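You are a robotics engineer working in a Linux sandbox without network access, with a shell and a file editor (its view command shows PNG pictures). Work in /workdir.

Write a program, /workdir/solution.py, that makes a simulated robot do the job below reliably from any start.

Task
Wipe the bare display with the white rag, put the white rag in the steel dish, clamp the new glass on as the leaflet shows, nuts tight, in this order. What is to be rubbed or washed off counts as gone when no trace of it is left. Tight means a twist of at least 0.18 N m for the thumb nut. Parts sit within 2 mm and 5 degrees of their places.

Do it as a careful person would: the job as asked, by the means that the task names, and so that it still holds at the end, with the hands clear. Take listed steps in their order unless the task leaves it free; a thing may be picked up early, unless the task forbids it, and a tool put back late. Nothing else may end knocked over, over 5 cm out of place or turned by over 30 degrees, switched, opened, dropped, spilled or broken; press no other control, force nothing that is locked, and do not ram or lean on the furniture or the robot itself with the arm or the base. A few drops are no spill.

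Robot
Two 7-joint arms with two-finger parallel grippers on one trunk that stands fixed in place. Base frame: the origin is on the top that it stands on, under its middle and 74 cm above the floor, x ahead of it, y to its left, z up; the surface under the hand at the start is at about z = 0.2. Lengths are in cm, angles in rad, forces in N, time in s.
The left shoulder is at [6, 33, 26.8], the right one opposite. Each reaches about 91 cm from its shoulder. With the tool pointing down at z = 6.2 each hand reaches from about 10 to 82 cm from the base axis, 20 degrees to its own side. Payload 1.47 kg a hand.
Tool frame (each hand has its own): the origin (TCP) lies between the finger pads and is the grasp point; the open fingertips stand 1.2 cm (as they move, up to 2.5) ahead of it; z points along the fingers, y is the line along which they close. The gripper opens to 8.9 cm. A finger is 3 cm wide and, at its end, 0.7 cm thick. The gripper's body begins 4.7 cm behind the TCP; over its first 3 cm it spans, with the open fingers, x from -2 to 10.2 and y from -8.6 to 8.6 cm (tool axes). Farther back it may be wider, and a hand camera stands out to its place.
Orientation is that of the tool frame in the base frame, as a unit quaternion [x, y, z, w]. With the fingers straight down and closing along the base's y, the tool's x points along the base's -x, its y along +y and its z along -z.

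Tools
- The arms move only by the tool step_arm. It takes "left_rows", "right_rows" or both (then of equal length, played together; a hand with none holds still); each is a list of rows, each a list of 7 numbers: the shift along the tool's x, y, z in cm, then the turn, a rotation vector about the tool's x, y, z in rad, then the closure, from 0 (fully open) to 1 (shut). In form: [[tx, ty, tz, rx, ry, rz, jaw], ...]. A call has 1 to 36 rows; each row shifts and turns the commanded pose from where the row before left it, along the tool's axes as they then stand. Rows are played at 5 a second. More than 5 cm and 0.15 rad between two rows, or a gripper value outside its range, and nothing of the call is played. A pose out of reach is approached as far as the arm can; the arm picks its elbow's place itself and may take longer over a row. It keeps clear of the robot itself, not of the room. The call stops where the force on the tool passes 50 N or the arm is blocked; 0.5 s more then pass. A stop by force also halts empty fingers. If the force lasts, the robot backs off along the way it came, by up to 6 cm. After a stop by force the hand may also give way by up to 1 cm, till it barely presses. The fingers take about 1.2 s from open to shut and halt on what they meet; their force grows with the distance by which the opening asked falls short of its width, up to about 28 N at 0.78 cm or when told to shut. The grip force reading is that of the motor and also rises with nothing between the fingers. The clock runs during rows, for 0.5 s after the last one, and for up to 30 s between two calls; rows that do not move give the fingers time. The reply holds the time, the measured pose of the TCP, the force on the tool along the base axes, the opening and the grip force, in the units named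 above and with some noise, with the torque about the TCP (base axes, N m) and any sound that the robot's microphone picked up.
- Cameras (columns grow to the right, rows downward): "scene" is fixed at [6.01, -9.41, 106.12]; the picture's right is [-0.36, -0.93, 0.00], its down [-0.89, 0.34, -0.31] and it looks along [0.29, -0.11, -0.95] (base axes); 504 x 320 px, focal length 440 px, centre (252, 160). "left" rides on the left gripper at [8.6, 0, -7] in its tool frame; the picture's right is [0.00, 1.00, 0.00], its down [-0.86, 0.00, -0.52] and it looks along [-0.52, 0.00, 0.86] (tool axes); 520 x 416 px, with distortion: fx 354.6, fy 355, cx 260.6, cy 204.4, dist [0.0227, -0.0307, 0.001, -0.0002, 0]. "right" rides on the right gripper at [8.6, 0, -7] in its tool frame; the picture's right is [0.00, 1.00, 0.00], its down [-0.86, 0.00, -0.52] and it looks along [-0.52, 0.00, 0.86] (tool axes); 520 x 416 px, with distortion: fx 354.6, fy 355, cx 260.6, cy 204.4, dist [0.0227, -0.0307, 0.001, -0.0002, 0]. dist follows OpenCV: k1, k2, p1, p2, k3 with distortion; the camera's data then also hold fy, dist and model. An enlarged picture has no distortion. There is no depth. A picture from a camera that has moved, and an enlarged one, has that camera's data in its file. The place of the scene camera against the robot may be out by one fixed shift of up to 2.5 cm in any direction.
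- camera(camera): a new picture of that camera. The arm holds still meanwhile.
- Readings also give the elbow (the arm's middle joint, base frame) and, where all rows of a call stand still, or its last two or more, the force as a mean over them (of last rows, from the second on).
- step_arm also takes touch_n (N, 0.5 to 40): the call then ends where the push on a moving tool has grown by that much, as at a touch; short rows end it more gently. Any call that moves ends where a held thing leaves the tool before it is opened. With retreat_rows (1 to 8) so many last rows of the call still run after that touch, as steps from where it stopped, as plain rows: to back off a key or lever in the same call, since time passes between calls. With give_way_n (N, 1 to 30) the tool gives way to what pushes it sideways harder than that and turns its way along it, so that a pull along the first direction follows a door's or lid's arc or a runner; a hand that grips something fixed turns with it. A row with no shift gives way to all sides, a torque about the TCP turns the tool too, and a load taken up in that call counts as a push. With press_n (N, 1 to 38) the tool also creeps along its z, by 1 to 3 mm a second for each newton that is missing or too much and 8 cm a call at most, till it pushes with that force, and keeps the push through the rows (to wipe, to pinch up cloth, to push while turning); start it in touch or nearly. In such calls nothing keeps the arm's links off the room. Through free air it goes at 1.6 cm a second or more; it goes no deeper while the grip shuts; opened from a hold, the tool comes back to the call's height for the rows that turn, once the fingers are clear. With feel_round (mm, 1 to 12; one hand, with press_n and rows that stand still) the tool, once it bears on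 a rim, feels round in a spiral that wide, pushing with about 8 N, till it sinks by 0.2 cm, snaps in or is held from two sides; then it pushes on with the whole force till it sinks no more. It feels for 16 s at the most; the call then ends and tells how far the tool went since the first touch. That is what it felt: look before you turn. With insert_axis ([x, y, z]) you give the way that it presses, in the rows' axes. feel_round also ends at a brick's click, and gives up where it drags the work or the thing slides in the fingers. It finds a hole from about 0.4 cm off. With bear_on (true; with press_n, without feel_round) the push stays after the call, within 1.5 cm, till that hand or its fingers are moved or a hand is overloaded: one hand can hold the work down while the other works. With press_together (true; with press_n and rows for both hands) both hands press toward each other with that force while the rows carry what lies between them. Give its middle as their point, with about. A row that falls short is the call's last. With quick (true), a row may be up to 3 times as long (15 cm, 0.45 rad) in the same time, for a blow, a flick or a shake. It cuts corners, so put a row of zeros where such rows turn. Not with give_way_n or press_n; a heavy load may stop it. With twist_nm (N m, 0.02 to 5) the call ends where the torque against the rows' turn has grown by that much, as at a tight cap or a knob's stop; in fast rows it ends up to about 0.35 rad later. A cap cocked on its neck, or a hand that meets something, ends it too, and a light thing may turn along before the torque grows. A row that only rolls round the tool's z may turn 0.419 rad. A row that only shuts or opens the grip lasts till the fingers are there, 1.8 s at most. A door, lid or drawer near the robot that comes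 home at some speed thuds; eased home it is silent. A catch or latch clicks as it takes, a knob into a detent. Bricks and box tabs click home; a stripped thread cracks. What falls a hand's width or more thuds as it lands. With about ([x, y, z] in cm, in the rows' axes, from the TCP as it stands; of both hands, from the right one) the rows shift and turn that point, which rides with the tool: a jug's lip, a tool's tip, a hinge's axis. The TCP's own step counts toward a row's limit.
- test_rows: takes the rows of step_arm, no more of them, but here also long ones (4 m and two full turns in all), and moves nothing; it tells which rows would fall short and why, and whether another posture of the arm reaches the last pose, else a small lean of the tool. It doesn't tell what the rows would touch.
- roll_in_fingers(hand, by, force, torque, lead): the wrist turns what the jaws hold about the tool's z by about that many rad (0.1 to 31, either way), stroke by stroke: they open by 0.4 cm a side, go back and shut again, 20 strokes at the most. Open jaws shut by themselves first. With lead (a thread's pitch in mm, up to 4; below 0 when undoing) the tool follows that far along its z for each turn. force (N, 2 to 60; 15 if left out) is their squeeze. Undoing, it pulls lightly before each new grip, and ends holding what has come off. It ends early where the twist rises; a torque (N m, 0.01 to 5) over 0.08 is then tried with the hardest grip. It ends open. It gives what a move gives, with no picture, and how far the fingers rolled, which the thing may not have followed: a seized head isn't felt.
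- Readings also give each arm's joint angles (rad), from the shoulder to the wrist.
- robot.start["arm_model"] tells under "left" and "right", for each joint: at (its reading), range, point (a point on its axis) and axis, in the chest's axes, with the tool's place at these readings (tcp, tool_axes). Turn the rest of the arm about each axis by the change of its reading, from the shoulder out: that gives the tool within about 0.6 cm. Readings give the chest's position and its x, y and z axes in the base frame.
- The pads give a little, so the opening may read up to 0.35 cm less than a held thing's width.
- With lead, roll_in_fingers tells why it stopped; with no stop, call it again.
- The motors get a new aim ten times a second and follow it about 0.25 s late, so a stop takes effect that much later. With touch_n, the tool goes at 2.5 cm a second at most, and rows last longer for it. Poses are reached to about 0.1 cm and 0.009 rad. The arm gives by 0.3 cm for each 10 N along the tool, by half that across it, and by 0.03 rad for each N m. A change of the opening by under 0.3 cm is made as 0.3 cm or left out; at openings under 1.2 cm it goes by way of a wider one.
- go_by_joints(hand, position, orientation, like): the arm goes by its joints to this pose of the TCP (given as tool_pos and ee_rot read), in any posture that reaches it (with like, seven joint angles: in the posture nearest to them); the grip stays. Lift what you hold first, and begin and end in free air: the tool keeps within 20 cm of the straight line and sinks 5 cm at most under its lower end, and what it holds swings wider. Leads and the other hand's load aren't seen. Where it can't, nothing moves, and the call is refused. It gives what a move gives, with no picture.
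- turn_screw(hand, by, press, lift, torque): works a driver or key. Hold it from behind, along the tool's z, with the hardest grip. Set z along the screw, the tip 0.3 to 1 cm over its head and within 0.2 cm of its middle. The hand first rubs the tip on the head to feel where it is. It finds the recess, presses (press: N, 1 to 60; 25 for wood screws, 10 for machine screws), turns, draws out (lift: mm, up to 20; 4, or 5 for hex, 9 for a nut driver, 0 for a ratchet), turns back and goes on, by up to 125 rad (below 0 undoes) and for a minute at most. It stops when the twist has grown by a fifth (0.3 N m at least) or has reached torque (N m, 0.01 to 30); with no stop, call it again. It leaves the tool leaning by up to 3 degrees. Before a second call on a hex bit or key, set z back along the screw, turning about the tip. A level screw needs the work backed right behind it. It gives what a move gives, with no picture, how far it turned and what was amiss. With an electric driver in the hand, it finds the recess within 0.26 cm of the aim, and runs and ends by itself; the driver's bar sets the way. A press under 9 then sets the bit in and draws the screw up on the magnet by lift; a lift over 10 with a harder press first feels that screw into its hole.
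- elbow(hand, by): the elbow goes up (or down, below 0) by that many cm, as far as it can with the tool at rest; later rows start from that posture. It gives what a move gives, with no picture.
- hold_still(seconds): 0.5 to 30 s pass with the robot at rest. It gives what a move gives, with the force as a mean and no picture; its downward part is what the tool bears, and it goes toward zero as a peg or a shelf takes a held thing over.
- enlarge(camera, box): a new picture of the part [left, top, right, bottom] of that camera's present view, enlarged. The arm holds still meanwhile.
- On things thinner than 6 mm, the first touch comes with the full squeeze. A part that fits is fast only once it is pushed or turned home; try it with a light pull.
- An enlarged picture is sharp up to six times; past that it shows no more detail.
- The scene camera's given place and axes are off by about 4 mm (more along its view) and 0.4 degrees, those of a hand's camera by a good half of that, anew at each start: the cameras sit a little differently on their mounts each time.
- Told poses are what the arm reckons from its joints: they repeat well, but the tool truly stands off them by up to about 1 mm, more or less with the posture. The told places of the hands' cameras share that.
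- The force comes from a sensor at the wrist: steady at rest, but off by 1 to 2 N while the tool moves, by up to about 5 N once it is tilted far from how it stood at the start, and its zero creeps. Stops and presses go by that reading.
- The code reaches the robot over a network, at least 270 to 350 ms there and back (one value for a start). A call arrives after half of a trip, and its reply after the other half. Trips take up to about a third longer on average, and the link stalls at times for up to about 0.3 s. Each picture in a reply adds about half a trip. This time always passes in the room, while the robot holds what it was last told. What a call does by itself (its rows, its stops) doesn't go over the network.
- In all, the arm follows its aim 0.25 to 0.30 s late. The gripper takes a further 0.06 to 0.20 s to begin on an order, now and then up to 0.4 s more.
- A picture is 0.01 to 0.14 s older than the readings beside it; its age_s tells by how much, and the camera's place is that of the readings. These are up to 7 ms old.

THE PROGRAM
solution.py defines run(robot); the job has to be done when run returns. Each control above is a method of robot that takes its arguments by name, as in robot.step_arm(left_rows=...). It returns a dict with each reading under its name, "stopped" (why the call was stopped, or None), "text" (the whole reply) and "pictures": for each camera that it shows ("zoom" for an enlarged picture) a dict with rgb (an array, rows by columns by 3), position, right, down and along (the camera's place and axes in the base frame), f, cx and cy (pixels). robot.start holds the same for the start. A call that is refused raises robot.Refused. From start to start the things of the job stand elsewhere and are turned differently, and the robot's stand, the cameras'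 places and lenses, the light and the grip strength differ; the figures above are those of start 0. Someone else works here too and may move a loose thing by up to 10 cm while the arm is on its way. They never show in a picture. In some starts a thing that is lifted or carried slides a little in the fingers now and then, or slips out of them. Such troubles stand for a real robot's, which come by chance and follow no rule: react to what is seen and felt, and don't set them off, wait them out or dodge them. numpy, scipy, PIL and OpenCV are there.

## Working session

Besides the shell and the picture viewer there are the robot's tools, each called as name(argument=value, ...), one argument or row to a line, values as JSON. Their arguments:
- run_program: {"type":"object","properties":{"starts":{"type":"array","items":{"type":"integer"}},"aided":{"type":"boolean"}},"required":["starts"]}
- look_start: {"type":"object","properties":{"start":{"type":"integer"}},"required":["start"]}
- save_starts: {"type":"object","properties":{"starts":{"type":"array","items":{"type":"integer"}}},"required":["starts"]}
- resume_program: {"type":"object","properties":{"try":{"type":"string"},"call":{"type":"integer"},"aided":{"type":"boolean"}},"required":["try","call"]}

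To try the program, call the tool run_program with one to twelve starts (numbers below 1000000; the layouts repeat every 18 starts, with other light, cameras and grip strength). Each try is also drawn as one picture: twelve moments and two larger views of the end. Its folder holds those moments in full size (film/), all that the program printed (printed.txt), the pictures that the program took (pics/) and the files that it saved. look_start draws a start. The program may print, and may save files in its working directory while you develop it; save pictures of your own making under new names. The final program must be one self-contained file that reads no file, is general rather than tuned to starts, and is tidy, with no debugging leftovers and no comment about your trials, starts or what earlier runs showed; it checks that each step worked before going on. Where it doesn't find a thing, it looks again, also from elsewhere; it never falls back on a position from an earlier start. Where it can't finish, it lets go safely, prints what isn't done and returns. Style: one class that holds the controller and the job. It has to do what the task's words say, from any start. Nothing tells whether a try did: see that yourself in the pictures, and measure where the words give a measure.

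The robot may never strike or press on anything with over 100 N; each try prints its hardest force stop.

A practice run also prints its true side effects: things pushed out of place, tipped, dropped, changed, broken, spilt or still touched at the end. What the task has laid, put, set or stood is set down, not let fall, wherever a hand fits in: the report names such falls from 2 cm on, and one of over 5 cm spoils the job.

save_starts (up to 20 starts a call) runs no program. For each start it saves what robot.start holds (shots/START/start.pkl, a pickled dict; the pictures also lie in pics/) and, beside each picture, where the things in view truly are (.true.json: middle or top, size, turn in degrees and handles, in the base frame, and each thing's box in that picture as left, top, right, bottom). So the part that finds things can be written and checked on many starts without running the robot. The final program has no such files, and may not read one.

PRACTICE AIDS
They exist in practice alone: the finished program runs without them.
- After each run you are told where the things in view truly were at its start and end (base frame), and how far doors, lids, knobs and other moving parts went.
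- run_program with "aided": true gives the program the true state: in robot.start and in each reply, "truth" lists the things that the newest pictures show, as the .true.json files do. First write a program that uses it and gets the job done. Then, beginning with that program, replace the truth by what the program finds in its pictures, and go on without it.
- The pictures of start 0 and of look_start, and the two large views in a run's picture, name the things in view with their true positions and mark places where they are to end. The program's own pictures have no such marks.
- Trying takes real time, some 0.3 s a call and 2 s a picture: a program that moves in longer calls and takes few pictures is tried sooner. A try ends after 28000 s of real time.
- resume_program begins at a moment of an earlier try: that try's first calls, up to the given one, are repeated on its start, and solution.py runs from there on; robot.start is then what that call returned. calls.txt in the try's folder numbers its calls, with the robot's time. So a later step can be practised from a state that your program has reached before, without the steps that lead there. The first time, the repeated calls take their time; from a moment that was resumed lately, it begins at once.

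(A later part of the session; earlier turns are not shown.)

```bash
cd /workdir; cat src/e_plan.py src/f_handle.py
```

```text
    # ------------------------------------------------------------------ planning grasps

    def obstacles(self, but):
        """Outline and top of everything that is known to lie on the bench, except one thing."""
        jig = self.jig["right"]
        solids = [(jig, slab(23.0, 11.0), JIG_TOP), (jig @ level(GUIDE_ALONG, 0, 0, np.pi), FORK, GUIDE.entry),
                  (self.rest, slab(21.0, 7.8), 0.6)]
        solids += [(jig, disc(0.8, x, sides=8), STUD.tip) for x in (-STUD.along, STUD.along)]
        solids += [(self.rest @ level(0, y, 0), slab(21.0, 0.8), DISPLAY.rests) for y in (-3.5, 3.5)]
        for thing in self.things:
            if thing.number != but.number:
                base = self.lying(thing)
                solids += [(base, outline, base[2, 3] + top) for outline, top in thing.kind.solids]
        return [(apply(flat(pose), np.c_[outline, np.zeros(len(outline))])[:, :2], top)
                for pose, outline, top in solids]

    @staticmethod
    def turned(kind, pose):
        """The pose and its turned forms that take the same room."""
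        turns = (0, 4) if kind.period else (0, 4, 2, 6, 1, 3, 5, 7)
        return [pose @ level(0, 0, 0, turn * np.pi / 4) for turn in turns]

    @staticmethod
    def toppled(thing):
        return bool(thing.kind.falls) and thing.pose[2, 2] < 0.7

    def lying(self, thing):
        """A thing's pose as far as the hand can follow it, rid of small errors in height and tilt.

        For a toppled thing it is a level pose about its middle, with x the way that its top points.
        """
        pose, kind, slack = thing.pose, thing.kind, 0.2 if thing.examined else 0.45
        if self.toppled(thing):
            return level(*(pose @ kind.middle)[:3, 3], np.arctan2(pose[1, 2], pose[0, 2])) @ inverse(kind.middle)
        if np.abs(pose[2, :2]) @ kind.size[:2] > max(1.5 * slack, 0.5 * (not kind.period)):
            lean = turn_of(inverse(flat(pose)) @ pose)
            return flat(pose) @ frame(turn=lean * min(1.0, 0.5 / np.linalg.norm(lean)))
        ground = MAT * (distance_to(self.mat, pose[:2, 3]) < 0)
        usual = kind.rests if MAT < kind.rests < pose[2, 3] + slack else ground
        return at_height(flat(pose), usual if abs(pose[2, 3] - usual) < slack else max(pose[2, 3], ground))

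    @staticmethod
    def finger_room(obstacles, pose, opening, held, spare):
        """For fingers that close at this pose: how much higher they have to stay for what lies under their tips,
        up to spare, and the least gap between them or the hand and what is higher than that."""
        outer, tip = opening / 2 + 0.7, fingertip(held)
        profile = [(y, 0) for y in np.arange(held / 2 + 0.2, outer, 0.6)] + [(outer + y, up) for y, up in FINGER_BACK]
        hand = [(x, side * y, tip - up) for x in np.linspace(-1.5, 1.5, 5) for y, up in profile for side in (-1, 1)]
        points = apply(pose, hand + HAND_BODY)
        rise, room = 0.0, 2.0
        for outline, top in obstacles:
            gaps, over = distance_to(outline, points[:, :2]), top + 0.03 - points[:, 2]
            low = over < spare + 0.1
            rise, room = over[low & (gaps < 0.2)].max(initial=rise), gaps[~low].min(initial=room)
        return min(rise, spare), room

    def best_goal(self, arm, load, goals):
        """Of the goals, the one at which the arm has the most room with its load, and that room."""
        rooms = [min(self.room_at(arm, goal @ inverse(load.in_hand), load.kind.held + 1.0, load), 4.0)
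                 for goal in goals]
        best = int(np.argmax([room - 0.3 * (rank // 2) for rank, room in enumerate(rooms)]))
        return best, rooms[best]

    def grasps(self, thing, offsets):
        """The ways in which fingers can close on a thing as it lies without striking anything, the best first."""
        kind, base = thing.kind, self.lying(thing)
        obstacles = [(outline, top) for outline, top in self.obstacles(thing) + [(self.mat, MAT), (slab(400, 400), 0)]
                     if distance_to(outline, base[:2, 3]) < kind.size[0] / 2 + 11]
        bite, slant = kind.bite - 0.12 * min(thing.misses, 2), 0.0
        turns = (0.0, np.pi) if kind.period else np.arange(24) * np.pi / 12
        if self.toppled(thing):
            bite, slant = kind.middle[2, 3] - 0.7, RIGHTING.start
            turns = turns if thing.pose[2, 2] < -0.95 else (0.0,)
        spares = [kind.middle[2, 3] - bite] + [GUIDE.entry] * kind.soft      # cloth may lie on top of other things
        found = []
        for offset, turn, play, spare in itertools.product(offsets, turns, (1.4, 0.7), spares):
            tips = level(0, 0, 0, turn) @ frame((offset, 0, bite), (0, slant, 0))
            grasp = tips @ pointing_down(0, 0, fingertip(kind.held), 0.0)
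            opening = min(kind.size[1] + play, FULL_OPENING)
            rise, gap = self.finger_room(obstacles, base @ grasp, opening, kind.held, spare)
            failed = sum(apart(grasp, other) < 0.5 and abs(np.sin(turn - heading_of(other))) < 0.4
                         for other in thing.failed)
            merit = (4 * min(gap, 0.8) - 3 * rise / spare - 0.8 * (offset != kind.offsets[0]) - 0.5 * abs(offset)
                     - 1.0 * (play < 1) - 4.0 * failed - 3.0 * (spare > spares[0]))
            grasp = lifted(grasp, rise)
            if gap > 0 and failed < 2:
                found.append(Record(grasp=grasp, pose=base @ grasp, opening=opening, feel=rise > 0 and not kind.soft,
                                    in_hand=inverse(grasp) @ level(0, 0, 0, 0 if kind.period else turn),
                                    spare=spare - rise, merit=merit))
        return sorted(found, key=lambda grasp: -grasp.merit)

    def plan(self, thing, goals, relay=False):
        """The best way to take a thing up so that it can be put at one of the goals; None if there is none.

        For a relay, which ends in the open, the thing may be taken anywhere along its length.
        """
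        kind, best, at_goal = thing.kind, None, {}
        offsets = np.linspace(-1, 1, 11) * (kind.size[0] / 2 - 0.4) if relay and kind.period else kind.offsets
        for grasp in self.grasps(thing, offsets):
            for arm in ARMS:
                hand, style = arm
                effort = 0.3 * (apart(self.tool(hand), level(*PARKING[hand, self.style(hand)])) < 2)
                merit = grasp.merit - effort - 1.0 * (style != self.style(hand)) - 1.0 * relay
                if best is not None and merit + 1 < best.merit:
                    continue
                key = (arm, *np.round(grasp.in_hand[0], 1))
                if key not in at_goal:
                    at_goal[key] = self.best_goal(arm, Record(kind=kind, in_hand=grasp.in_hand), goals)[1]
                room = at_goal[key] if at_goal[key] <= 0 else min(self.room_at(arm, grasp.pose, grasp.opening),
                                                                  at_goal[key], 2.0)
                if room > 0:
                    merit += room / 2 - 0.1 * abs(self.posture(*arm, grasp.pose)[6] - self.joints(hand)[6])
                    if best is None or merit > best.merit:
                        best = Record(**{**vars(grasp), "arm": arm, "merit": merit, "relay": relay})
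        return best

    def free_spots(self, thing, near):
        """Level poses on the bare mat with room for a thing and the fingers, the nearest first."""
        x, y = np.meshgrid(np.arange(BENCH[0], BENCH[2], 2.0), np.arange(BENCH[1], BENCH[3], 2.0))
        places = np.c_[x.ravel(), y.ravel()]
        places = places[np.argsort(np.linalg.norm(places - near[:2, 3], axis=1))]
        length, width = thing.kind.size[:2]
        headings = np.arange(4) * np.pi / 4 if thing.kind.period else np.zeros(1)
        spine = np.linspace(-1, 1, 7)[:, None] * max(length - width, 0) / 2
        ways = np.c_[np.cos(headings), np.sin(headings)]
        points = places[:, None, None] + spine * ways[:, None]
        room = -distance_to(self.mat, points) - 1.0
        for outline, _ in self.obstacles(thing):
            room = np.minimum(room, distance_to(outline, points))
        fits = (room.min(2) > width / 2 + 1.2) & (room[..., 3] > width / 2 + 2.4)
        return [level(*places[place], MAT, headings[turn]) for place, turn in np.argwhere(fits)]

    def spots_for(self, thing, near, goals=None):
        """Where a thing can be set down: on the rest that it came from, or on a free spot, the nearest first.

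        If goals are given, only places from which it can be taken to one of them count.
        """
        spots = [thing.origin] if thing.kind.rests > MAT and thing.origin is not None else []
        for spot in spots + self.free_spots(thing, near)[:100]:
            trial = Record(**{**vars(thing), "pose": spot, "failed": [], "misses": 0})
            onward = None if goals is None else self.plan(trial, goals)
            if goals is None or (onward is not None and onward.merit > 0):
                yield spot

    def plan_fetch(self, thing, goals):
        """The best way to take a thing to one of the goals, if need be by way of a spot from which another
        arm or another grasp can go on with it; None if there is none."""
        direct = self.plan(thing, goals)
        if direct is not None and direct.merit > 0:
            return direct
        for spot in itertools.islice(self.spots_for(thing, self.jig["right"] @ level(0, -6, 0), goals), 20):
            relay = self.plan(thing, self.turned(thing.kind, spot), relay=True)
            if relay is not None:
                return relay if direct is None or relay.merit > direct.merit else direct
        return direct

    def plan_righting(self, thing):
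        """A way to take a toppled thing and to set it down turned toward upright; None if there is none."""
        kind, obstacles = thing.kind, self.obstacles(thing)
        grasp = next((grasp for grasp in self.grasps(thing, kind.offsets) for arm in ARMS
                      if self.room_at(arm, grasp.pose, grasp.opening) > 0), None)
        swing = min(np.arccos(thing.pose[2, 2]), RIGHTING.swing)
        swung = frame((0, 0, 1.3), (0, -swing, 0)) @ inverse(kind.middle)
        for spot in self.free_spots(thing, thing.pose)[:150:3] if grasp else ():
            goals = [pose @ swung for pose in self.turned(kind, spot)]
            goals = [goal for goal in goals
                     if self.finger_room(obstacles, goal @ inverse(grasp.in_hand), grasp.opening, kind.held, 0)[1] > 1]
            plan = self.plan(thing, goals) if goals else None
            if plan is not None:
                plan.goal = goals[self.best_goal(plan.arm, Record(kind=kind, in_hand=plan.in_hand), goals)[0]]
                return plan
        return None

    def ways_out(self, thing):
        """Level shifts that bring a thing toward the open without pushing it against anything, the best first."""
        rim = apply(thing.pose, np.concatenate([face.points[face.rim] for face in thing.kind.faces]))
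        headings, lengths = np.arange(16) * np.pi / 8, np.arange(0, 10, 0.5)
        shifts = np.c_[np.cos(headings), np.sin(headings)][:, None] * lengths[:, None]
        outlines = [outline for outline, top in self.obstacles(thing) if top > rim[:, 2].min() + 0.2]
        outlines += [self.links[hand].points[0, :2] + disc(2 * COLUMN_RADIUS + 8, sides=12) for hand in HANDS]
        if self.leaflet is not None:
            outlines.append(apply(self.leaflet, np.c_[slab(LEAFLET.width + 10, 24.0), np.zeros(4)])[:, :2])
        room = np.array([distance_to(outline, rim[:, :2] + shifts[:, :, None]).min(-1) for outline in outlines])
        passable = (np.minimum.accumulate(room, 2) > np.minimum(room[..., :1], 0) - 0.15).all(0)
        merit = np.where(passable & (lengths > 1), np.minimum(room, 2.5).sum(0) - 0.1 * lengths, -np.inf)
        best = [shifts[way, merit[way].argmax()] for way in np.argsort(-merit.max(1)) if passable[way, 3]]
        return [frame((*shift * min(1.0, thing.kind.size[1] / np.linalg.norm(shift)), 0)) for shift in best]

    def plan_pull(self, thing):
        """A way to draw a thing toward the open with the shut fingertips on its top; None if there is none."""
        kind, obstacles = thing.kind, self.obstacles(thing)
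        middle = thing.pose @ kind.middle
        top = middle[2, 3] + (kind.size[0] if self.toppled(thing) and middle[2, 2] > -0.8 else kind.wall) / 2
        places = [at_height(flat(middle @ frame((along, 0, 0))), top)
                  for along in np.array([0, 1, -1]) * max(kind.size[0] - kind.size[1], 0) / 2]
        poses = [way @ pointing_down(0, 0, fingertip(0), 0) for place in places for way in self.turned(kind, place)]
        poses = [pose for pose in poses if self.finger_room(obstacles, pose, 0, 0, 0.0)[1] > 0.1]
        for shift, pose, arm in itertools.product(self.ways_out(thing), poses, ARMS):
            if min(self.room_at(arm, pose, 0), self.room_at(arm, shift @ pose, 0)) > 0:
                return Record(arm=arm, pose=pose, shift=shift, opening=0.0)
        return None

    # ------------------------------------------------------------------ handling

    def fetch(self, thing, goals):
        """Get a thing into a hand that can take it to one of the goals; returns that arm."""
        for _ in range(10):
            arm = next(((hand, self.style(hand)) for hand in HANDS if self.load[hand] is thing), None)
            if arm is not None:
                if self.best_goal(arm, thing, goals)[1] > 0:
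                    return arm
                self.put_aside(arm, goals)
            if thing.upset:
                self.search(thing)
            plan = self.plan_righting(thing) if self.toppled(thing) else self.plan_fetch(thing, goals)
            if plan is None:
                self.pull_clear(thing)
            elif self.toppled(thing):
                self.set_upright(thing, plan)
            else:
                self.pick_up(thing, plan, goals)
        raise RuntimeError(f"the {thing.kind.name} could not be taken up")

    def pick_up(self, thing, plan, goals):
        """Carry out a plan to take a thing, unless a look from above shows that it has been moved."""
        hand = plan.arm[0]
        self.approach(plan)
        if self.still_there(thing, self.look(hand)):
            self.approach(plan)
            self.take(thing, plan)
            if not thing.kind.soft:
                self.check_hold(hand)
            if plan.relay:
                self.put_aside(plan.arm, goals)
        else:
            thing.failed, thing.misses = [], 0

    def set_upright(self, thing, plan):
        """Take a toppled thing, swing it by up to nearly a quarter turn and set it down."""
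        self.approach(plan)
        self.take(thing, plan)
        thing.upset = True
        self.go(plan.arm, at_height(plan.goal @ inverse(thing.in_hand), HOVER))
        self.set_down(plan.arm[0])

    def pull_clear(self, thing):
        """Draw a thing that the fingers cannot get at toward the open."""
        plan = None if thing.kind.soft else self.plan_pull(thing)
        thing.upset, thing.failed = True, []
        if plan is None:
            raise RuntimeError(f"the {thing.kind.name} is out of reach")
        hand = plan.arm[0]
        self.approach(plan)
        if self.lower(hand, plan.pose[2, 3] + 1.5, step=0.5) or not self.lower(hand, plan.pose[2, 3] - 1.0, force=2.5):
            raise RuntimeError(f"the fingertips did not meet the top of the {thing.kind.name}")
        rows = self.rows(hand, self.aim[hand], plan.shift @ self.aim[hand], 0.4)
        self.call("step_arm", **{hand + "_rows": rows}, press_n=3)
        self.aim[hand], thing.pose = self.tool(hand), plan.shift @ thing.pose
        self.rise(hand)

    def approach(self, plan):
        """Hover over a planned grasp with the fingers open for it."""
        hand = plan.arm[0]
        if self.opening[hand] != plan.opening:
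            self.rise(hand)
            self.grip(hand, plan.opening)
        self.go(plan.arm, at_height(plan.pose, HOVER))

    def take(self, thing, plan):
        """Grip a thing that lies under the hand and lift it."""
        hand, kind = plan.arm[0], thing.kind
        base = self.lying(thing)
        pose = base @ plan.grasp
        swing = fingertip(kind.held) - fingertip(plan.opening)
        self.slide(hand, at_height(pose, HOVER - 0.5))
        touched = (self.lower(hand, pose[2, 3] + kind.size[2] + 0.8, step=0.5)
                   or self.lower(hand, pose[2, 3] - plan.feel * (swing + 0.5)))
        if touched or self.tool(hand)[2, 3] > pose[2, 3] + 0.3:
            highest = pose[2, 3] + plan.spare + (1.0 if kind.soft else 0.15)
            pose = lifted(self.aim[hand], swing - 0.05)
            if pose[2, 3] > highest:
                thing.failed.append(plan.grasp)
                thing.upset = True
                raise RuntimeError(f"the fingers met something at the {kind.name}")
        if touched or plan.feel:
            self.slide(hand, pose)
        width = self.grip(hand, kind.held - kind.squeeze)
        thinner, thicker = (0.6, 2.0) if kind.soft else (0.4, 0.3)
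        if not kind.held - thinner < width < kind.held + thicker:
            thing.failed.append(plan.grasp)
            thing.upset, thing.misses = True, thing.misses + (width < kind.held)
            self.grip(hand, plan.opening)
            raise RuntimeError(f"the fingers did not close on the {kind.name}")
        thing.in_hand, thing.examined, self.load[hand] = plan.in_hand, False, thing
        thing.failed, thing.misses = [], 0
        thing.origin = base if thing.origin is None else thing.origin
        self.rise(hand)

    def check_hold(self, hand):
        """See how the load sits in the fingers; returns its pose. One that hangs askew is a mishap."""
        thing, view = self.load[hand], self.look(hand)
        seen = held_pose(view, thing.kind.squeezed or thing.kind, view.tool @ thing.in_hand)
        if seen.support < 0.45:
            raise RuntimeError(f"the {thing.kind.name} does not sit well in the fingers")
        upright = view.tool @ inverse(flat(view.tool) @ frame(turn=(np.pi, 0, 0)))
        lean = tilt_of(inverse(view.tool) @ seen.pose)
        if lean < min(0.04, 0.25 / thing.kind.size[0]):
            seen.pose = frame(seen.pose[:3, 3], turn_of(upright @ flat(seen.pose)))
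        thing.in_hand = inverse(view.tool) @ seen.pose
        if lean > 0.1:
            raise RuntimeError(f"the {thing.kind.name} hangs askew in the fingers")
        return seen.pose

    def release(self, hand, opening=None):
        """Open the fingers, note where the load stays, and draw the hand up."""
        thing, self.load[hand] = self.load[hand], None
        thing.pose = flat(self.tool(hand) @ thing.in_hand)
        self.grip(hand, min(opening or thing.kind.size[1] + 1.0, FULL_OPENING))
        self.rise(hand)

    def set_down(self, hand):
        """Lower the load till it is borne, and let go."""
        thing = self.load[hand]
        ground = self.aim[hand][2, 3] - (self.aim[hand] @ thing.in_hand)[2, 3]
        if not self.lower(hand, ground + 3.0, step=0.4):
            self.lower(hand, min(ground, fingertip(self.width(hand))) - 0.4)
        self.release(hand)
        thing.pose = at_height(thing.pose, max(MAT, thing.pose[2, 3] - (0.0 if thing.pose[2, 3] > 1.0 else 1.0)))

    def put_aside(self, arm, goals=None):
        """Set the load down out of the way; if goals are given, where it can be taken to one of them."""
        hand, thing = arm[0], self.load[arm[0]]
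        flip = frame(turn=(np.pi, 0, 0))
        upright = Record(kind=thing.kind, in_hand=flip @ flat(flip @ thing.in_hand))
        for spot in self.spots_for(thing, self.jig["right"] @ level(0, -6, 0) if goals else self.tool(hand), goals):
            poses = self.turned(thing.kind, spot)
            best, room = self.best_goal(arm, upright, poses)
            if room > 0.5 and self.travel(arm, at_height(poses[best] @ inverse(upright.in_hand), HOVER)):
                break
        self.set_down(hand)

    def insert(self, arm, goal):
        """Lower the load into its place on the jig, feeling for the way in if it bears on a rim."""
        hand, thing = arm[0], self.load[arm[0]]
        kind = thing.kind

        def seated():
            return (self.tool(hand) @ thing.in_hand)[2, 3] < kind.home

        self.go(arm, at_height(goal @ inverse(thing.in_hand), HOVER))
        above = at_height(goal, kind.entry + 0.5)
        for _ in range(3):
            self.slide(hand, above @ inverse(thing.in_hand), step=0.5, touch_n=5)
            for _ in range(3):
                pose = self.check_hold(hand)
                self.slide(hand, above @ inverse(pose) @ self.aim[hand], step=0.5, touch_n=5)
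                if np.linalg.norm(pose[:3, 3] - above[:3, 3]) < 0.5:
                    break
            self.lower(hand, self.aim[hand][2, 3] - (above[2, 3] - kind.seat) - 0.5)
            if not seated():
                still = self.rows(hand, self.aim[hand], self.aim[hand], 1.0) * 3
                self.call("step_arm", **{hand + "_rows": still}, press_n=8, feel_round=3)
                self.aim[hand] = self.tool(hand)
            if seated():
                return
            self.slide(hand, lifted(self.aim[hand], above[2, 3] - (self.tool(hand) @ thing.in_hand)[2, 3]))
        raise RuntimeError(f"the {kind.name} does not go into its place")

    def sits_at(self, thing, hand, goal):
        """Whether a picture from where the hand is shows the thing in its place."""
        kind = thing.kind
        seen = fit([self.look(hand)], kind, goal, (0.3, 0.3, 0.2, 0.03, 0.03, 0.03))
        off = inverse(goal) @ seen.pose
        if seen.support < 0.5:
            return False
        thing.pose = seen.pose
        return np.hypot(*off[:2, 3]) < 0.25 and abs(off[2, 3]) < 0.35 and tilt_of(off) * kind.size[0] < 0.45
```

```bash
cd /workdir; cat src/d_vision.py
```

```text
    # ------------------------------------------------------------------ looking

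    def look(self, hand):
        """A picture from the hand's camera."""
        view = Record(hand=hand, tool=self.tool(hand), opening=self.width(hand))
        picture = self.robot.camera(camera=hand)["pictures"][hand]
        axes = np.transpose([picture["right"], picture["down"], picture["along"]])
        view.told = frame(picture["position"], Rotation.from_matrix(axes).as_rotvec())
        view.focal = np.array([picture["f"], picture.get("fy", picture["f"])])
        view.centre = np.array([picture["cx"], picture["cy"]]) - 0.5
        view.lens = np.array(picture.get("dist", np.zeros(5)), float)
        view.rgb = np.asarray(picture["rgb"], np.float32)
        view.arms = {side: self.chain(side, self.joints(side))[:2] for side in HANDS}
        return self.develop(view)

    def develop(self, view):
        """Work out what a view needs before things are looked for in it."""
        view.camera = mounted(view, self.mount[view.hand])
        view.smooth = cv2.GaussianBlur(view.rgb, (0, 0), 0.7)
        view.free = np.ones(view.rgb.shape[:2], np.float32)
        load = self.load[view.hand]
        if load is None or load.kind.soft:
            self.hide_robot(view)
        if self.leaflet is not None:
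            hide(view, apply(self.leaflet, [(x * LEAFLET.width / 2, z / np.tan(LEAFLET.slope) + y, z)
                                            for x in np.linspace(-1.03, 1.03, 9) for y in (0, 6)
                                            for z in np.linspace(0, LEAFLET.height, 6)]))
        cast = colour_cast(view.rgb)
        view.cast = self.cast[view.hand] = self.cast[view.hand] if cast is None else cast
        view.colours = colour_maps(view)
        if load is not None and load.kind.soft:
            self.hide_rag(view)
        return view

    @staticmethod
    def hide_robot(view):
        """Take the hand's own fingers, the mast, the columns and the other arm out of a view."""
        side, tip = view.opening / 2 - 0.25, fingertip(view.opening) + 0.25
        for sign in (-1, 1):
            hide(view, apply(view.tool, [(x, sign * (side + y), z) for x in (-1.8, 1.8) for y, z in
                                         ((0, tip), (1.3, tip), (0, -5), (5, -5), (2.6, tip - 4))]))
        cube = np.array(np.meshgrid(*[(-1, 1)] * 3)).reshape(3, -1).T
        hide(view, [(x, y, z) for x, y in disc(9.0, x=-2, sides=12) for z in range(0, 30, 3)])
        for hand, (tool, points) in view.arms.items():
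            hide(view, [(*(points[0, :2] + corner), z) for corner in disc(2 * COLUMN_RADIUS - 1, sides=12)
                        for z in (0, 2)])
            if hand != view.hand:
                hide(view, apply(tool, cube * (7, 9, 9) + (4, 0, -6)))
                for a, b in ((3, 5), (5, 6)):
                    hide(view, np.r_[points[a] + 5 * cube, points[b] + 5 * cube])

    @staticmethod
    def hide_rag(view):
        """Take the held rag out of a view: the room about the fingertips, and all cloth that joins onto them."""
        hide(view, apply(view.tool, [(x, y, z) for x in (-3, 4) for y in (-1.6, 1.6) for z in (-3, 3.6)]))
        cloth = cv2.morphologyEx((view.colours["cloth"] > 0.5).astype(np.uint8), cv2.MORPH_OPEN, np.ones((9, 9)))
        labels = cv2.connectedComponents(cloth)[1].astype(np.float32)
        fold = project(view, apply(view.tool, [(x, y, 2.6) for x in (0, 1, 2) for y in (-0.5, 0, 0.5)]))
        rag = np.isin(labels, sample(labels, np.round(fold))) & (cloth > 0)
        view.free[cv2.dilate(rag.astype(np.uint8), np.ones((21, 21))) > 0] = 0.0

    def look_from(self, x, y, z, heading, centred=False):
        """A picture from above a place, with whichever arm gets there, an empty one first; None if none does.

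        The camera is on the side of heading, or nearly. If centred, the place is in the picture's middle.
        """
        for turn in (0.0, 0.8, -0.8, 1.6, -1.6):
            pose = pointing_down(x, y, z, heading + turn) @ frame((centred * (z / 2 - 5.1), 0, 0))
            for arm in sorted(ARMS, key=lambda arm: (self.load[arm[0]] is not None, (arm[0] == "left") != (y > -10))):
                load = self.load[arm[0]]
                if load is not None and arm[1] != self.style(arm[0]):
                    continue
                if self.room_at(arm, pose, self.width(arm[0]), load) > 0.5:
                    self.park("left" if arm[0] == "right" else "right")
                    if self.travel(arm, pose):
                        if load is None and self.width(arm[0]) < 6:
                            self.grip(arm[0], FULL_OPENING)
                        return self.look(arm[0])
        return None

    # ------------------------------------------------------------------ finding things

    def survey(self):
        """Look over the bench and note where the leaflet, the mat and the things of the job are."""
        views = [view for view in (self.look_from(*place, np.pi / 2) for place in LOOKOUTS) if view]
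        if not views:
            raise RuntimeError("the bench could not be looked over")
        foot = [("grey", [slab(LEAFLET.width, 2.0) + (0, 1)])]
        score, pose = matches(views, foot, MAT, np.radians(np.arange(-125, -54, 2.0)), (36, -70, 66, 20), 0.25, 1)[0]
        self.leaflet = at_height(pose, 0.0) if score > 0.3 else None
        self.overview = [self.develop(view) for view in views]
        kinds = (BED, DISH, RAG, DISPLAY, GLASS, GUIDE, PAD, PLATE, WASHER, WASHER, NUT, NUT)
        self.things = [Record(number=number, kind=kind, pose=None, origin=None, upset=False, examined=False,
                              searches=0, failed=[], misses=0) for number, kind in enumerate(kinds)]
        for thing in self.things:
            self.note(thing, sightings(self.overview, thing.kind, most=1 + len(self.taken_places(thing))))
        for thing in self.things:
            if thing.pose is None:
                self.search(thing)
            if thing.kind is BED:
                self.bounds = thing.pose[:2, 3] + (STOCK.from_jig, -WALL_FROM_JIG)
        display, glass = (self.all_of(kind)[0].pose for kind in (DISPLAY, GLASS))
        self.rest = level(*(display[:3, 3] + glass[:3, 3]) / 2, heading_of(display) + np.pi / 2)

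    def all_of(self, kind):
        return [thing for thing in self.things if thing.kind.name == kind.name]

    def taken_places(self, thing):
        """The poses of the things that it could be taken for: its twin, and in the open all of its colour."""
        return [other.pose for other in self.things if other is not thing and other.pose is not None
                and other.kind.patches[0][0] == thing.kind.patches[0][0]
                and (other.kind.name == thing.kind.name or not thing.upset)]

    def note(self, thing, found):
        """Take the best of these sightings as a thing's place, if it is good enough; returns whether it is."""
        found = [seen for seen in found if seen.seen > 0.4 and seen.score + seen.support > seen.kind.sure
                 and all(apart(seen.pose, pose) > 1.5 for pose in self.taken_places(thing))]
        if found:
            best = max(found, key=lambda seen: seen.score + seen.support)
            turn = 0.0 if thing.pose is None else wrap(heading_of(thing.pose) - heading_of(best.pose))
            period = best.kind.period
            thing.pose = best.pose @ level(0, 0, 0, round(turn / period) * period if period else turn)
            thing.kind, thing.upset = best.kind, False
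        return bool(found)

    def search(self, thing):
        """Look for a thing about its last place, then all over the bench, the nearer parts first."""
        places, tried = list(LOOKOUTS + MORE_LOOKOUTS), self.taken_places(thing)
        thing.searches += 1
        if thing.pose is not None:
            if self.examine(thing, thing.pose):
                return
            x, y = thing.pose[:2, 3]
            places = [(x, y, 24.0)] + sorted(places, key=lambda place: np.hypot(place[0] - x, place[1] - y))
        views = (self.look_from(*place, heading) for place in places for heading in (np.pi / 2, -np.pi / 2))
        for view in filter(None, views):
            for seen in sightings([view], thing.kind, most=3):
                if seen.score > 0.45 and seen.seen > 0.3 and all(apart(seen.pose, pose) > 4 for pose in tried):
                    tried.append(seen.pose)
                    if len(tried) < 12 and self.examine(thing, seen.pose):
                        return
        raise RuntimeError(f"the {thing.kind.name} was not found")

    def examine(self, thing, place, again=True):
        """Look at a place from two sides; if the thing is about, note how it lies. Returns whether it is."""
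        kind, views = thing.kind, []
        heading = heading_of(place) + 0.8 * (thing.searches - 1)
        for _ in range(2):
            view = self.look_from(*place[:2, 3], 11.0 + 0.45 * kind.size[0], heading, centred=True)
            if view is not None:
                views.append(view)
                heading = heading_of(view.tool) + np.pi
        if not views:
            return False
        if kind.soft or not thing.upset:
            return self.note(thing, sightings(views, kind, place, 11.0, 1 + len(self.taken_places(thing))))
        guesses = rough_poses(views, kind, place, self.taken_places(thing))
        if again and guesses and apart(guesses[0], place) > 3.5:
            return self.examine(thing, guesses[0], again=False)
        found = [seen for pose in guesses for seen in tumbled(views, kind, pose) if seen.support > kind.borne]
        thing.examined = self.note(thing, found)
        return thing.examined

    def confirm(self, thing, view):
        """Whether a view shows a thing close to its last place, which is then noted afresh."""
        kind = thing.kind
        if kind.soft:
            return self.note(thing, sightings([view], kind, thing.pose, 1.0))
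        last = thing.pose if thing.examined else self.lying(thing)
        again = refound(view, kind, last)
        if thing.examined:
            return again.support > kind.borne and apart(again.pose, last) < 0.4
        seen = sightings([view], kind, last, 1.0, any_turn=False)[0]
        sure = seen.score + seen.support > kind.sure
        if again.support > max(0.8, seen.support + 0.05 if sure else 0):
            seen, again.score = again, 1.0
        return self.note(thing, [seen])

    def still_there(self, thing, view):
        """Whether a thing lies as it last did. If the view doesn't show it there, it is sought."""
        kind, before = thing.kind, self.lying(thing)
        if not self.confirm(thing, view):
            thing.upset = True
            self.search(thing)
        change = inverse(before) @ self.lying(thing)
        return (thing.kind is kind and np.hypot(*change[:2, 3]) < (0.5 if thing.examined else 1.0)
                and abs(change[2, 3]) < 0.3 and np.linalg.norm(turn_of(change)) < 0.2)

    def measure_jig(self, arm):
        """Look at the jig's bed from both ends: this gives its place and how the camera sits on the hand."""
        hand, bed = arm[0], self.all_of(BED)[0]
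        views = []
        for turn in (0.0, np.pi):
            for back, z in ((0.0, HOVER), (9.0, 17.0)):
                pose = at_height(flat(bed.pose), z) @ pointing_down(0, 0, 0, turn) @ frame((back, 0, 0))
                if self.room_at(arm, pose, self.width(hand)) > 0:
                    self.go(arm, pose)
                    views.append(self.look(hand))
        if len(views) < 3:
            raise RuntimeError(f"the {hand} arm cannot look at the jig")
        pose, mount, agreement = calibrate(views, at_height(flat(bed.pose), BED.rests))
        if agreement < 0.6:
            self.search(bed)
            raise RuntimeError("the jig could not be measured")
        mark = [sum(sample(view.colours["orange"], project(view, apply(pose, side * JIG_MARK))).sum()
                    for view in views) for side in (1, -1)]
        bed.pose = pose @ level(0, 0, 0, 0.0 if mark[0] > mark[1] else np.pi)
        self.jig[hand], self.mount[hand] = at_height(bed.pose, 0.0), mount
        for view in self.overview:
            view.camera = mounted(view, self.mount[view.hand])
        self.mat = mat_in(self.overview)
```

```bash
cd /workdir; cat src/b_sight.py
```

```text
# ---------------------------------------------------------------------- pictures


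def ramp(value, low, high):
    return np.clip((value - low) / (high - low), 0, 1)


def sample(image, pixels):
    """The image's values at these pixels; 0 outside."""
    flat = np.asarray(pixels, np.float32)
    if flat.ndim != 3:
        flat = flat.reshape(-1, 1, 2)
    values = np.concatenate([cv2.remap(image, flat[first:first + 30000], None, cv2.INTER_LINEAR)
                             for first in range(0, len(flat), 30000)])
    return values.reshape(np.shape(pixels)[:-1] + image.shape[2:])


def tints(rgb):
    """log(red / green), log(blue / green) and log(green) of each pixel."""
    red, green, blue = np.log(cv2.GaussianBlur(rgb, (0, 0), 0.8) + 4).transpose(2, 0, 1)
    return red - green, blue - green, green


def colour_cast(rgb):
    """The camera's tint, judged by the mat; None if too little of the mat shows."""
    red, blue, green = tints(rgb)
    mat = (red < -0.4) & (blue > 0) & (blue < 0.42) & (green > 3.5)
    return np.array([np.median(red[mat]), np.median(blue[mat])]) - MAT_TINT if mat.mean() > 0.15 else None


def colour_maps(view):
    """For each colour by which things are told apart, how much each pixel has of it (0 to 1)."""
    red, blue, green = tints(view.rgb)
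    red, blue = red - np.float32(view.cast[0]), blue - np.float32(view.cast[1])
    small = cv2.resize(np.where(view.free > 0, green, np.median(green)), None, fx=0.25, fy=0.25)
    ground = cv2.medianBlur((small * 40).astype(np.uint8), 41).astype(np.float32) / 40
    light = green - cv2.resize(ground, green.shape[::-1])
    span = int(np.clip(2.5 * view.focal[0] / view.camera[2, 3], 15, 70)) | 1
    shade = green - cv2.resize(cv2.morphologyEx(small, cv2.MORPH_CLOSE, np.ones((span, span))), green.shape[::-1])
    grey = ramp(np.hypot(red, blue), 0.5, 0.25)
    azure = ramp(blue + 0.27 * red, 0.08, 0.2)
    return {"red": ramp(red, 0.35, 0.7) * ramp(blue, -0.85, -0.6),
            "brass": ramp(blue, -0.35, -0.6) * ramp(red, 0.7, 0.55),
            "orange": ramp(red, 0.3, 0.55) * ramp(blue, -0.5, -0.75),
            "blue": azure * ramp(light, -1.6, -1.2),
            "mat": ramp(red, -0.3, -0.55) * (1 - azure),
            "grey": grey * ramp(light, -0.9, -0.5),
            "cloth": grey * ramp(red - blue, 0.04, 0.11) * ramp(light, -0.9, -0.5),
            "white": grey * ramp(light, 0.0, 0.3),
            "dark": grey * ramp(shade, -0.35, -0.75),
            "black": ramp(shade, -0.8, -1.5)}


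def hide(view, points):
    """Take what a solid with these corners covers out of the view."""
    ahead = apply(inverse(view.camera), points)[:, 2] > 1.0
    if ahead.sum() > 2:
        pixels = np.clip(project(view, np.asarray(points)[ahead]), -5000, 5000)
        cv2.fillConvexPoly(view.free, cv2.convexHull(pixels.astype(np.int32)), 0.0)


def from_above(views, colour, z, window, cell):
    """A colour's map on the level z, merged from the views. What none of them shows is filled in."""
    x, y = np.meshgrid(np.arange(window[0], window[2], cell), np.arange(window[1], window[3], cell))
    points = np.stack([x, y, np.full_like(x, z)], -1)
    total, weights = np.zeros(x.shape, np.float32), np.zeros(x.shape, np.float32)
    for view in views:
        pixels = project(view, points)
        distance = np.linalg.norm(points - view.camera[:3, 3], axis=-1)
        weight = (sample(view.free, pixels) > 0.99) * (40 / distance).astype(np.float32) ** 8
        total += weight * sample(view.colours[colour], pixels)
        weights += weight
    nearest = distance_transform_edt(weights == 0, return_distances=False, return_indices=True)
    return (total / np.maximum(weights, 1e-6))[tuple(nearest)]


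def stencil(polygons, heading, cell):
    """A filter that gives the mean just inside a shape less the mean just outside it."""
    half = int((max(np.linalg.norm(corners, axis=1).max() for corners in polygons) + 1) / cell)
    fine = np.zeros((4 * (2 * half + 1),) * 2, np.uint8)
    turn = level(0, 0, 0, heading)[:2, :2]
    cv2.fillPoly(fine, [np.round(((corners @ turn.T / cell + half) * 4 + 1.5) * 8).astype(np.int32)
                        for corners in polygons], 1, shift=3)
    bands = []
    for region, start, end in ((fine, 0.04, 0.7), (1 - fine, 0.15, 0.7)):
        depth = cv2.distanceTransform(region, cv2.DIST_L2, 3) * cell / 4
        band = cv2.resize(((depth > start) & (depth < end)).astype(np.float32), None, fx=0.25, fy=0.25,
                          interpolation=cv2.INTER_AREA)
        bands.append(band / band.sum())
    return bands[0] - bands[1]


def matches(views, patches, z, headings, window, cell, most):
    """The level poses at which coloured shapes match the views best, as (score, pose)."""
    maps = [from_above(views, colour, z, window, cell) for colour, _ in patches]
    best, turns = np.full(maps[0].shape, -1.0, np.float32), np.zeros(maps[0].shape)
    for heading in headings:
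        score = sum(cv2.filter2D(value, -1, stencil(polygons, heading, cell), borderType=cv2.BORDER_REPLICATE)
                    for value, (_, polygons) in zip(maps, patches)) / len(patches)
        turns[score > best] = heading
        best = np.maximum(best, score)
    found = []
    for _ in range(most):
        row, column = np.unravel_index(best.argmax(), best.shape)
        found.append((float(best[row, column]),
                      level(window[0] + column * cell, window[1] + row * cell, z, turns[row, column])))
        cv2.circle(best, (int(column), int(row)), int(1.8 / cell), -1.0, -1)
    return found


def visible_edges(view, faces, pose):
    """The points of a thing's edges that the camera sees, their pixels, and the way into the thing from there.

    Where a side shows, its far edge is the outline and its near edge a crease, which is fainter.
    """
    eye = apply(inverse(pose), view.camera[:3, 3])
    face, other = faces if eye[2] > (faces[0].z + faces[1].z) / 2 else faces[::-1]
    points, normals, wall = face.points.copy(), face.normals, face.z - other.z
    lean = ((eye - points) * normals).sum(1) / np.linalg.norm(eye - points, axis=1)
    side = lean * abs(wall) * pixels_per_cm(view, pose) * face.rim
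    crease = side > 2.5
    points[(side > 0) & ~crease, 2] -= wall
    points, normals = np.r_[points, points[crease] - (0, 0, wall)], np.r_[normals, normals[crease]]
    pixels = project(view, apply(pose, points))
    along = project(view, apply(pose, points + np.cross((0, 0, np.copysign(0.01, wall)), normals))) - pixels
    return Record(points=points, pixels=pixels, crease=np.r_[crease | face.faint, np.zeros(crease.sum(), bool)],
                  across=along[:, ::-1] * (1, -1) / np.linalg.norm(along, axis=1, keepdims=True))


def pixels_per_cm(view, pose):
    return view.focal[0] / max(apply(inverse(view.camera), pose[:3, 3])[2], 3.0)


def best_of(views, kind, pose, moves, blur):
    """Of the pose's variants, the one whose edges lie on the most edges of the pictures."""
    poses, merits = pose @ np.array(moves), 0
    for view in views:
        edges = visible_edges(view, kind.faces, pose)
        sigma = max(1.0, blur * pixels_per_cm(view, pose))
        smooth = cv2.GaussianBlur(view.rgb, (0, 0), sigma)
        scale = sigma * 2.5 / (smooth.mean(2, keepdims=True) + 15) * view.free[..., None]
        right, down = (cv2.Sobel(smooth, -1, dx, 1 - dx, scale=1 / 8) * scale for dx in (1, 0))
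        pixels = project(view, edges.points @ poses[:, :3, :3].transpose(0, 2, 1) + poses[:, None, :3, 3])
        step = sample(right, pixels) * edges.across[:, :1] + sample(down, pixels) * edges.across[:, 1:]
        step = np.linalg.norm(step, axis=-1)
        merits += step / (step + 0.4) @ np.where(edges.crease, 0.5, 1.0)
    return poses[merits.argmax()]


def find_edges(view, kind, pose, reach):
    """Look across each model edge for the picture's edge, up to reach cm away."""
    edges = visible_edges(view, kind.faces, pose)
    pixels, across = edges.pixels, edges.across
    reach = max(1.5, reach * pixels_per_cm(view, pose))
    offsets = np.arange(-np.ceil(reach) - 2, np.ceil(reach) + 2.1, 0.5)
    lines = pixels[:, None] + offsets[None, :, None] * across[:, None]
    aside = across[:, None, ::-1] * (1, -1)
    profile = sum(sample(view.smooth, lines + shift * aside) for shift in (-1.5, 0, 1.5)) / 3
    step = np.linalg.norm((profile[:, 4:] - profile[:, :-4]) @ kind.channels, axis=-1)
    step /= profile.mean((1, 2))[:, None] + 15
    offsets = offsets[2:-2]
    peak = (step[:, 1:-1] >= step[:, :-2]) & (step[:, 1:-1] > step[:, 2:])
    merit = peak * np.sqrt(step[:, 1:-1]) * np.exp(-(offsets[1:-1] / reach) ** 2)
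    rows, at = np.arange(len(pixels)), merit.argmax(1) + 1
    before, top, after = (step[rows, at + shift] for shift in (-1, 0, 1))
    edges.offset = offsets[at] + 0.25 * (before - after) / np.minimum(before - 2 * top + after, -1e-6)
    edges.found = pixels + edges.offset[:, None] * across
    edges.seen = sample(view.free, lines).min(1) > 0.99
    edges.weight = edges.seen * (merit.max(1) > 0) * ramp(top, 0.04, 0.25) * np.where(edges.crease, 0.4, 1.0)
    return edges


def misfit(view, pose, edges, camera=None):
    return ((project(view, apply(pose, edges.points), camera) - edges.found) * edges.across).sum(1)


def adjust(errors, weights, values, spread, slack):
    """Robust least squares for values that are expected within spread of zero."""
    for _ in range(3):
        error = errors(values)
        slopes = np.transpose([(errors(values + 1e-4 * unit) - error) / 1e-4 for unit in np.eye(len(values))])
        weight = weights / (1 + (error / slack) ** 2) ** 2 / slack ** 2 / 4
        values = values - np.linalg.solve(slopes.T * weight @ slopes + np.diag(spread ** -2.0),
                                          slopes.T @ (weight * error) + values / spread ** 2)
    return values


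def fit(views, kind, guess, spread, start=None):
    """Refine a thing's pose on the views' edges. spread: how far off the guess may be (x, y, z, turns).

    Returns the pose, the share of its edges in view and the share of those that the pictures bear out.
    """
    def pose_of(values):
        return guess @ frame(values[:3], values[3:])

    offset = np.eye(4) if start is None else inverse(guess) @ start
    values, scale = np.r_[offset[:3, 3], turn_of(offset)], pixels_per_cm(views[0], guess)
    for reach in (0.25, 0.15, 0.08, 0.05):
        edges = [find_edges(view, kind, pose_of(values), reach) for view in views]
        values = adjust(lambda v: np.concatenate([misfit(view, pose_of(v), e) for view, e in zip(views, edges)]),
                        np.concatenate([e.weight for e in edges]), values, np.array(spread),
                        max(0.7, 0.5 * reach * scale))
    edges = [find_edges(view, kind, pose_of(values), 0.05) for view in views]
    seen = np.concatenate([e.seen[~e.crease] for e in edges])
    borne = np.concatenate([((e.weight > 0.2) & (np.abs(e.offset) < max(1.0, 0.05 * scale)))[~e.crease]
                            for e in edges])
    return Record(kind=kind, pose=pose_of(values), seen=seen.mean(), support=borne.sum() / max(seen.sum(), 1))


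def mat_in(views):
    """The corners of the mat, the largest blue patch on the bench."""
    cell = 0.25
    count, labels = cv2.connectedComponents((from_above(views, "mat", MAT, BENCH, cell) > 0.5).astype(np.uint8))
    if count < 2:
        raise RuntimeError("the mat was not found")
    mat = labels == 1 + np.bincount(labels.ravel())[1:].argmax()
    near, right, far, left = (cell * np.percentile(side[side.any(1)].argmax(1), 20)
                              for side in (mat, mat.T, mat[:, ::-1], mat.T[:, ::-1]))
    x0, y0, x1, y1 = np.add(BENCH, (near, right, -far, -left)) - cell / 2
    return np.array([(x0, y0), (x1, y0), (x1, y1), (x0, y1)])


def rags_in(views, window, z):
    """Patches of cloth of the rag's size, folded or spread."""
    cloth = from_above(views, "cloth", z + 1.3, window, 0.2)
    mask = cv2.morphologyEx((cloth > 0.6).astype(np.uint8), cv2.MORPH_OPEN, np.ones((7, 7)))
    found = []
    for outline in cv2.findContours(mask, cv2.RETR_EXTERNAL, cv2.CHAIN_APPROX_NONE)[0]:
        middle, sides, degrees = cv2.minAreaRect(outline)
        area, (width, length) = cv2.contourArea(outline) * 0.2 ** 2, np.sort(sides) * 0.2
        if 6 < area < 75 and length < 13:
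            pose = level(*(np.array(middle) * 0.2 + window[:2]), z, np.radians(degrees + 90 * (sides[1] < sides[0])))
            rim = apply(pose, np.c_[slab(width, length, 0.6), np.full(20, 1.3)])
            found.append(Record(kind=SPREAD_RAG if area > 28 else RAG, pose=pose, support=area / width / length / 3,
                                score=cloth[cv2.fillPoly(0 * mask, [outline], 1) > 0].mean(),
                                seen=max(sample(view.free, project(view, rim)).mean() for view in views)))
    return [patch for patch in found if patch.seen > 0.7]


def sightings(views, kind, near=None, reach=None, most=1, any_turn=True):
    """The likeliest places of a kind of thing, anywhere on the bench or within reach of a pose."""
    window, cell, z = BENCH, 0.2, kind.rests
    if near is not None:
        half = reach + np.hypot(*kind.size[:2]) / 2 + 1
        window, z = (*(near[:2, 3] - half), *(near[:2, 3] + half)), near[2, 3]
        cell = float(np.clip(half / 90, 0.06, 0.2))
    if kind.soft:
        return rags_in(views, window, z)
    step = 0.5 / max(kind.size)
    if not kind.period:
        headings = [0.0]
    else:
        headings = np.arange(0, kind.period, step) if any_turn else heading_of(near) + np.arange(-3, 4) * step
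    found = []
    for score, pose in matches(views, kind.patches, z + kind.size[2], headings, window, cell, most):
        pose = at_height(pose, z)
        view = min(views, key=lambda v: 100 * (1 - find_edges(v, kind, pose, 0.1).seen.mean())
                   + np.linalg.norm(v.camera[:3, 3] - pose[:3, 3]))
        seen = fit([view], kind, pose, (0.3, 0.3, 0.15, 0.02, 0.02, 0.1))
        if score > 0.5 and seen.support < 0.6:
            seen = max(seen, refound(view, kind, pose), key=lambda either: either.support)
        seen.score = score
        found.append(seen)
    return found


def refound(view, kind, last):
    """A thing's pose by its edges alone, close to where it last was; for when glare hides its colour."""
    shifts = np.arange(-0.72, 0.73, 0.12)
    turns = (-0.03, 0, 0.03) if kind.period else (0,)
    moves = [level(x, y, 0, turn) for x in shifts for y in shifts for turn in turns]
    return fit([view], kind, best_of([view], kind, last, moves, 0.08), (0.3, 0.3, 0.15, 0.02, 0.02, 0.05))


def contrast(views, kind, pose):
    """How much more of its colours a thing shows just inside its edges than just outside."""
    steps = []
    for view, (colour, polygons) in itertools.product(views, kind.patches):
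        edges = visible_edges(view, make_faces(polygons[0], kind.size[2], kind.wall, polygons[1:]), pose)
        inside, outside = (sample(view.colours[colour], edges.pixels + depth * pixels_per_cm(view, pose) * edges.across)
                           for depth in (0.18, -0.35))
        steps.append((inside - outside)[~edges.crease].mean())
    return float(np.mean(steps))


def rough_poses(views, kind, near, taken):
    """Level poses at several heights about a place that match the views best, away from places that are taken."""
    half = 9 + np.hypot(*kind.size[:2]) / 2
    window, cell = (*(near[:2, 3] - half), *(near[:2, 3] + half)), min(0.2, kind.size[1] / 16)
    headings = np.arange(0, kind.period, 0.7 / kind.size[0]) if kind.period else [0.0]
    found = [(score, at_height(pose, z)) for z in LEVELS
             for score, pose in matches(views, kind.patches, z + kind.size[2], headings, window, cell, 1 + len(taken))
             if score > 0.2 and all(apart(pose, other) > 2.5 for other in taken)]
    return [pose for _, pose in sorted(found, key=lambda match: 0.02 * apart(match[1], near) - match[0])[:4]]


def tumbled(views, kind, guess):
    """Sightings from a rough pose: one that is level, and some that may be aslant or toppled, which count for less."""
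    chance, starts = np.random.default_rng(0), [(guess, 0.001, 0.0)]
    spread = np.array([0.4, 0.4, 0.5, 0.16, min(0.16, 1.2 / kind.size[0]), 0.06])
    for fall in ((0, 0, 0), *kind.falls):
        pose = guess @ kind.middle @ frame(turn=fall) @ inverse(kind.middle)
        for scale in (1.0, 1.0, 0.8, 0.6, 0.45, 0.3, 0.2, 0.12):
            moves = [frame(step[:3], step[3:]) for step in chance.normal(size=(400, 6)) * scale * spread]
            pose = best_of(views, kind, pose, [np.eye(4), *moves], (0.03 + 0.22 * scale) * min(1.0, kind.size[1] / 5))
        starts.append((pose, 0.05, 0.05))
    for start, play, doubt in starts:
        start = max((start, start @ level(0, 0, 0, np.pi)), key=lambda either: contrast(views, kind, either))
        seen = fit(views, kind, start, (0.3, 0.3, 0.3, play, play, 0.05))
        seen.score = contrast(views, kind, seen.pose) - doubt
        yield seen


def face_of(views, pose):
    """The brightness of the display's face, 20 cells a cm. The darkest view counts, which removes glare."""
    x, y = np.meshgrid(np.arange(-5.2, 5.6, 0.05), np.arange(-2.5, 2.5, 0.05))
    faces = []
    for view in views:
        pixels = project(view, apply(refound(view, DISPLAY, pose).pose, np.stack([x, y, 0 * x + DISPLAY.size[2]], -1)))
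        faces.append(np.where(sample(view.free, pixels) > 0.99, sample(view.rgb.mean(2), pixels), 255))
    return np.min([cv2.GaussianBlur(face.astype(np.float32), (0, 0), 3) for face in faces], 0)


def smear_left(before, after):
    """How much of the smear's mottled pattern still shows on the face where it shows most (0 to 1)."""
    plain = cv2.erode(((before < 90) & (after < 45)).astype(np.float32), np.ones((17, 17)))

    def mean(values, reach):
        return cv2.GaussianBlur(plain * values, (0, 0), reach)

    old, new = (face - mean(face, 4) / (mean(1, 4) + 1e-6) for face in (before, after))
    shared, whole, fresh = mean(old * new, 12), mean(old * old, 12), mean(new * new, 12)
    return float((np.maximum(shared, 0) ** 3 / (whole + 0.3 * whole.mean() + 0.01) ** 2 / (fresh + 0.01)).max())


def held_pose(view, kind, expected):
    """How a thing sits between the fingers, where it may have slid or tipped."""
    about = frame((*apply(inverse(expected), view.tool[:3, 3])[:2], kind.size[2] / 2))
    rolls = (0,) if kind.period else (-0.24, -0.12, 0, 0.12, 0.24)
    pitches = np.arange(-8, 9) * min(0.05, 0.3 / kind.size[0])
    moves = [frame((x, 0, z)) @ about @ frame(turn=(roll, pitch, 0)) @ inverse(about)
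             for x in np.arange(-1, 1.01, 0.1) for z in (-0.4, -0.2, 0, 0.2) for pitch in pitches for roll in rolls]
    spread = (0.5, 0.15, 0.15, 0.02 if kind.period else 0.1, 0.1, 0.02)
    unmoved = fit([view], kind, expected, spread)
    moved = fit([view], kind, expected, spread, best_of([view], kind, expected, moves, 0.05))
    return moved if moved.support > unmoved.support + 0.03 else unmoved


def calibrate(views, bed):
    """From views of the jig's bed from opposite sides: where it lies and how the camera sits on the hand."""
    def unpack(values):
        return bed @ level(values[0], values[1], 0, values[2]), frame(values[3:6], values[6:])

    def errors(values):
        pose, mount = unpack(values)
        return np.concatenate([misfit(view, pose, e, mounted(view, mount)) for view, e in zip(views, edges)])

    values, spread = np.zeros(9), np.array([1.0, 1.0, 0.1, 0.3, 0.3, 0.3, 0.006, 0.006, 0.006])
    edges = [find_edges(view, BED, sightings([view], BED, bed, 2.0, any_turn=False)[0].pose, 0.05) for view in views]
    for slack in (20.0, 6.0, 2.0, 0.7):
        values = adjust(errors, np.concatenate([e.weight for e in edges]), values, spread, slack)
        for view in views:
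            view.camera = mounted(view, unpack(values)[1])
        edges = [find_edges(view, BED, unpack(values)[0], min(0.4, slack / 10)) for view in views]
    agree = np.abs(errors(values))[np.concatenate([e.seen for e in edges])] < 1.5
    return *unpack(values), agree.mean()
```

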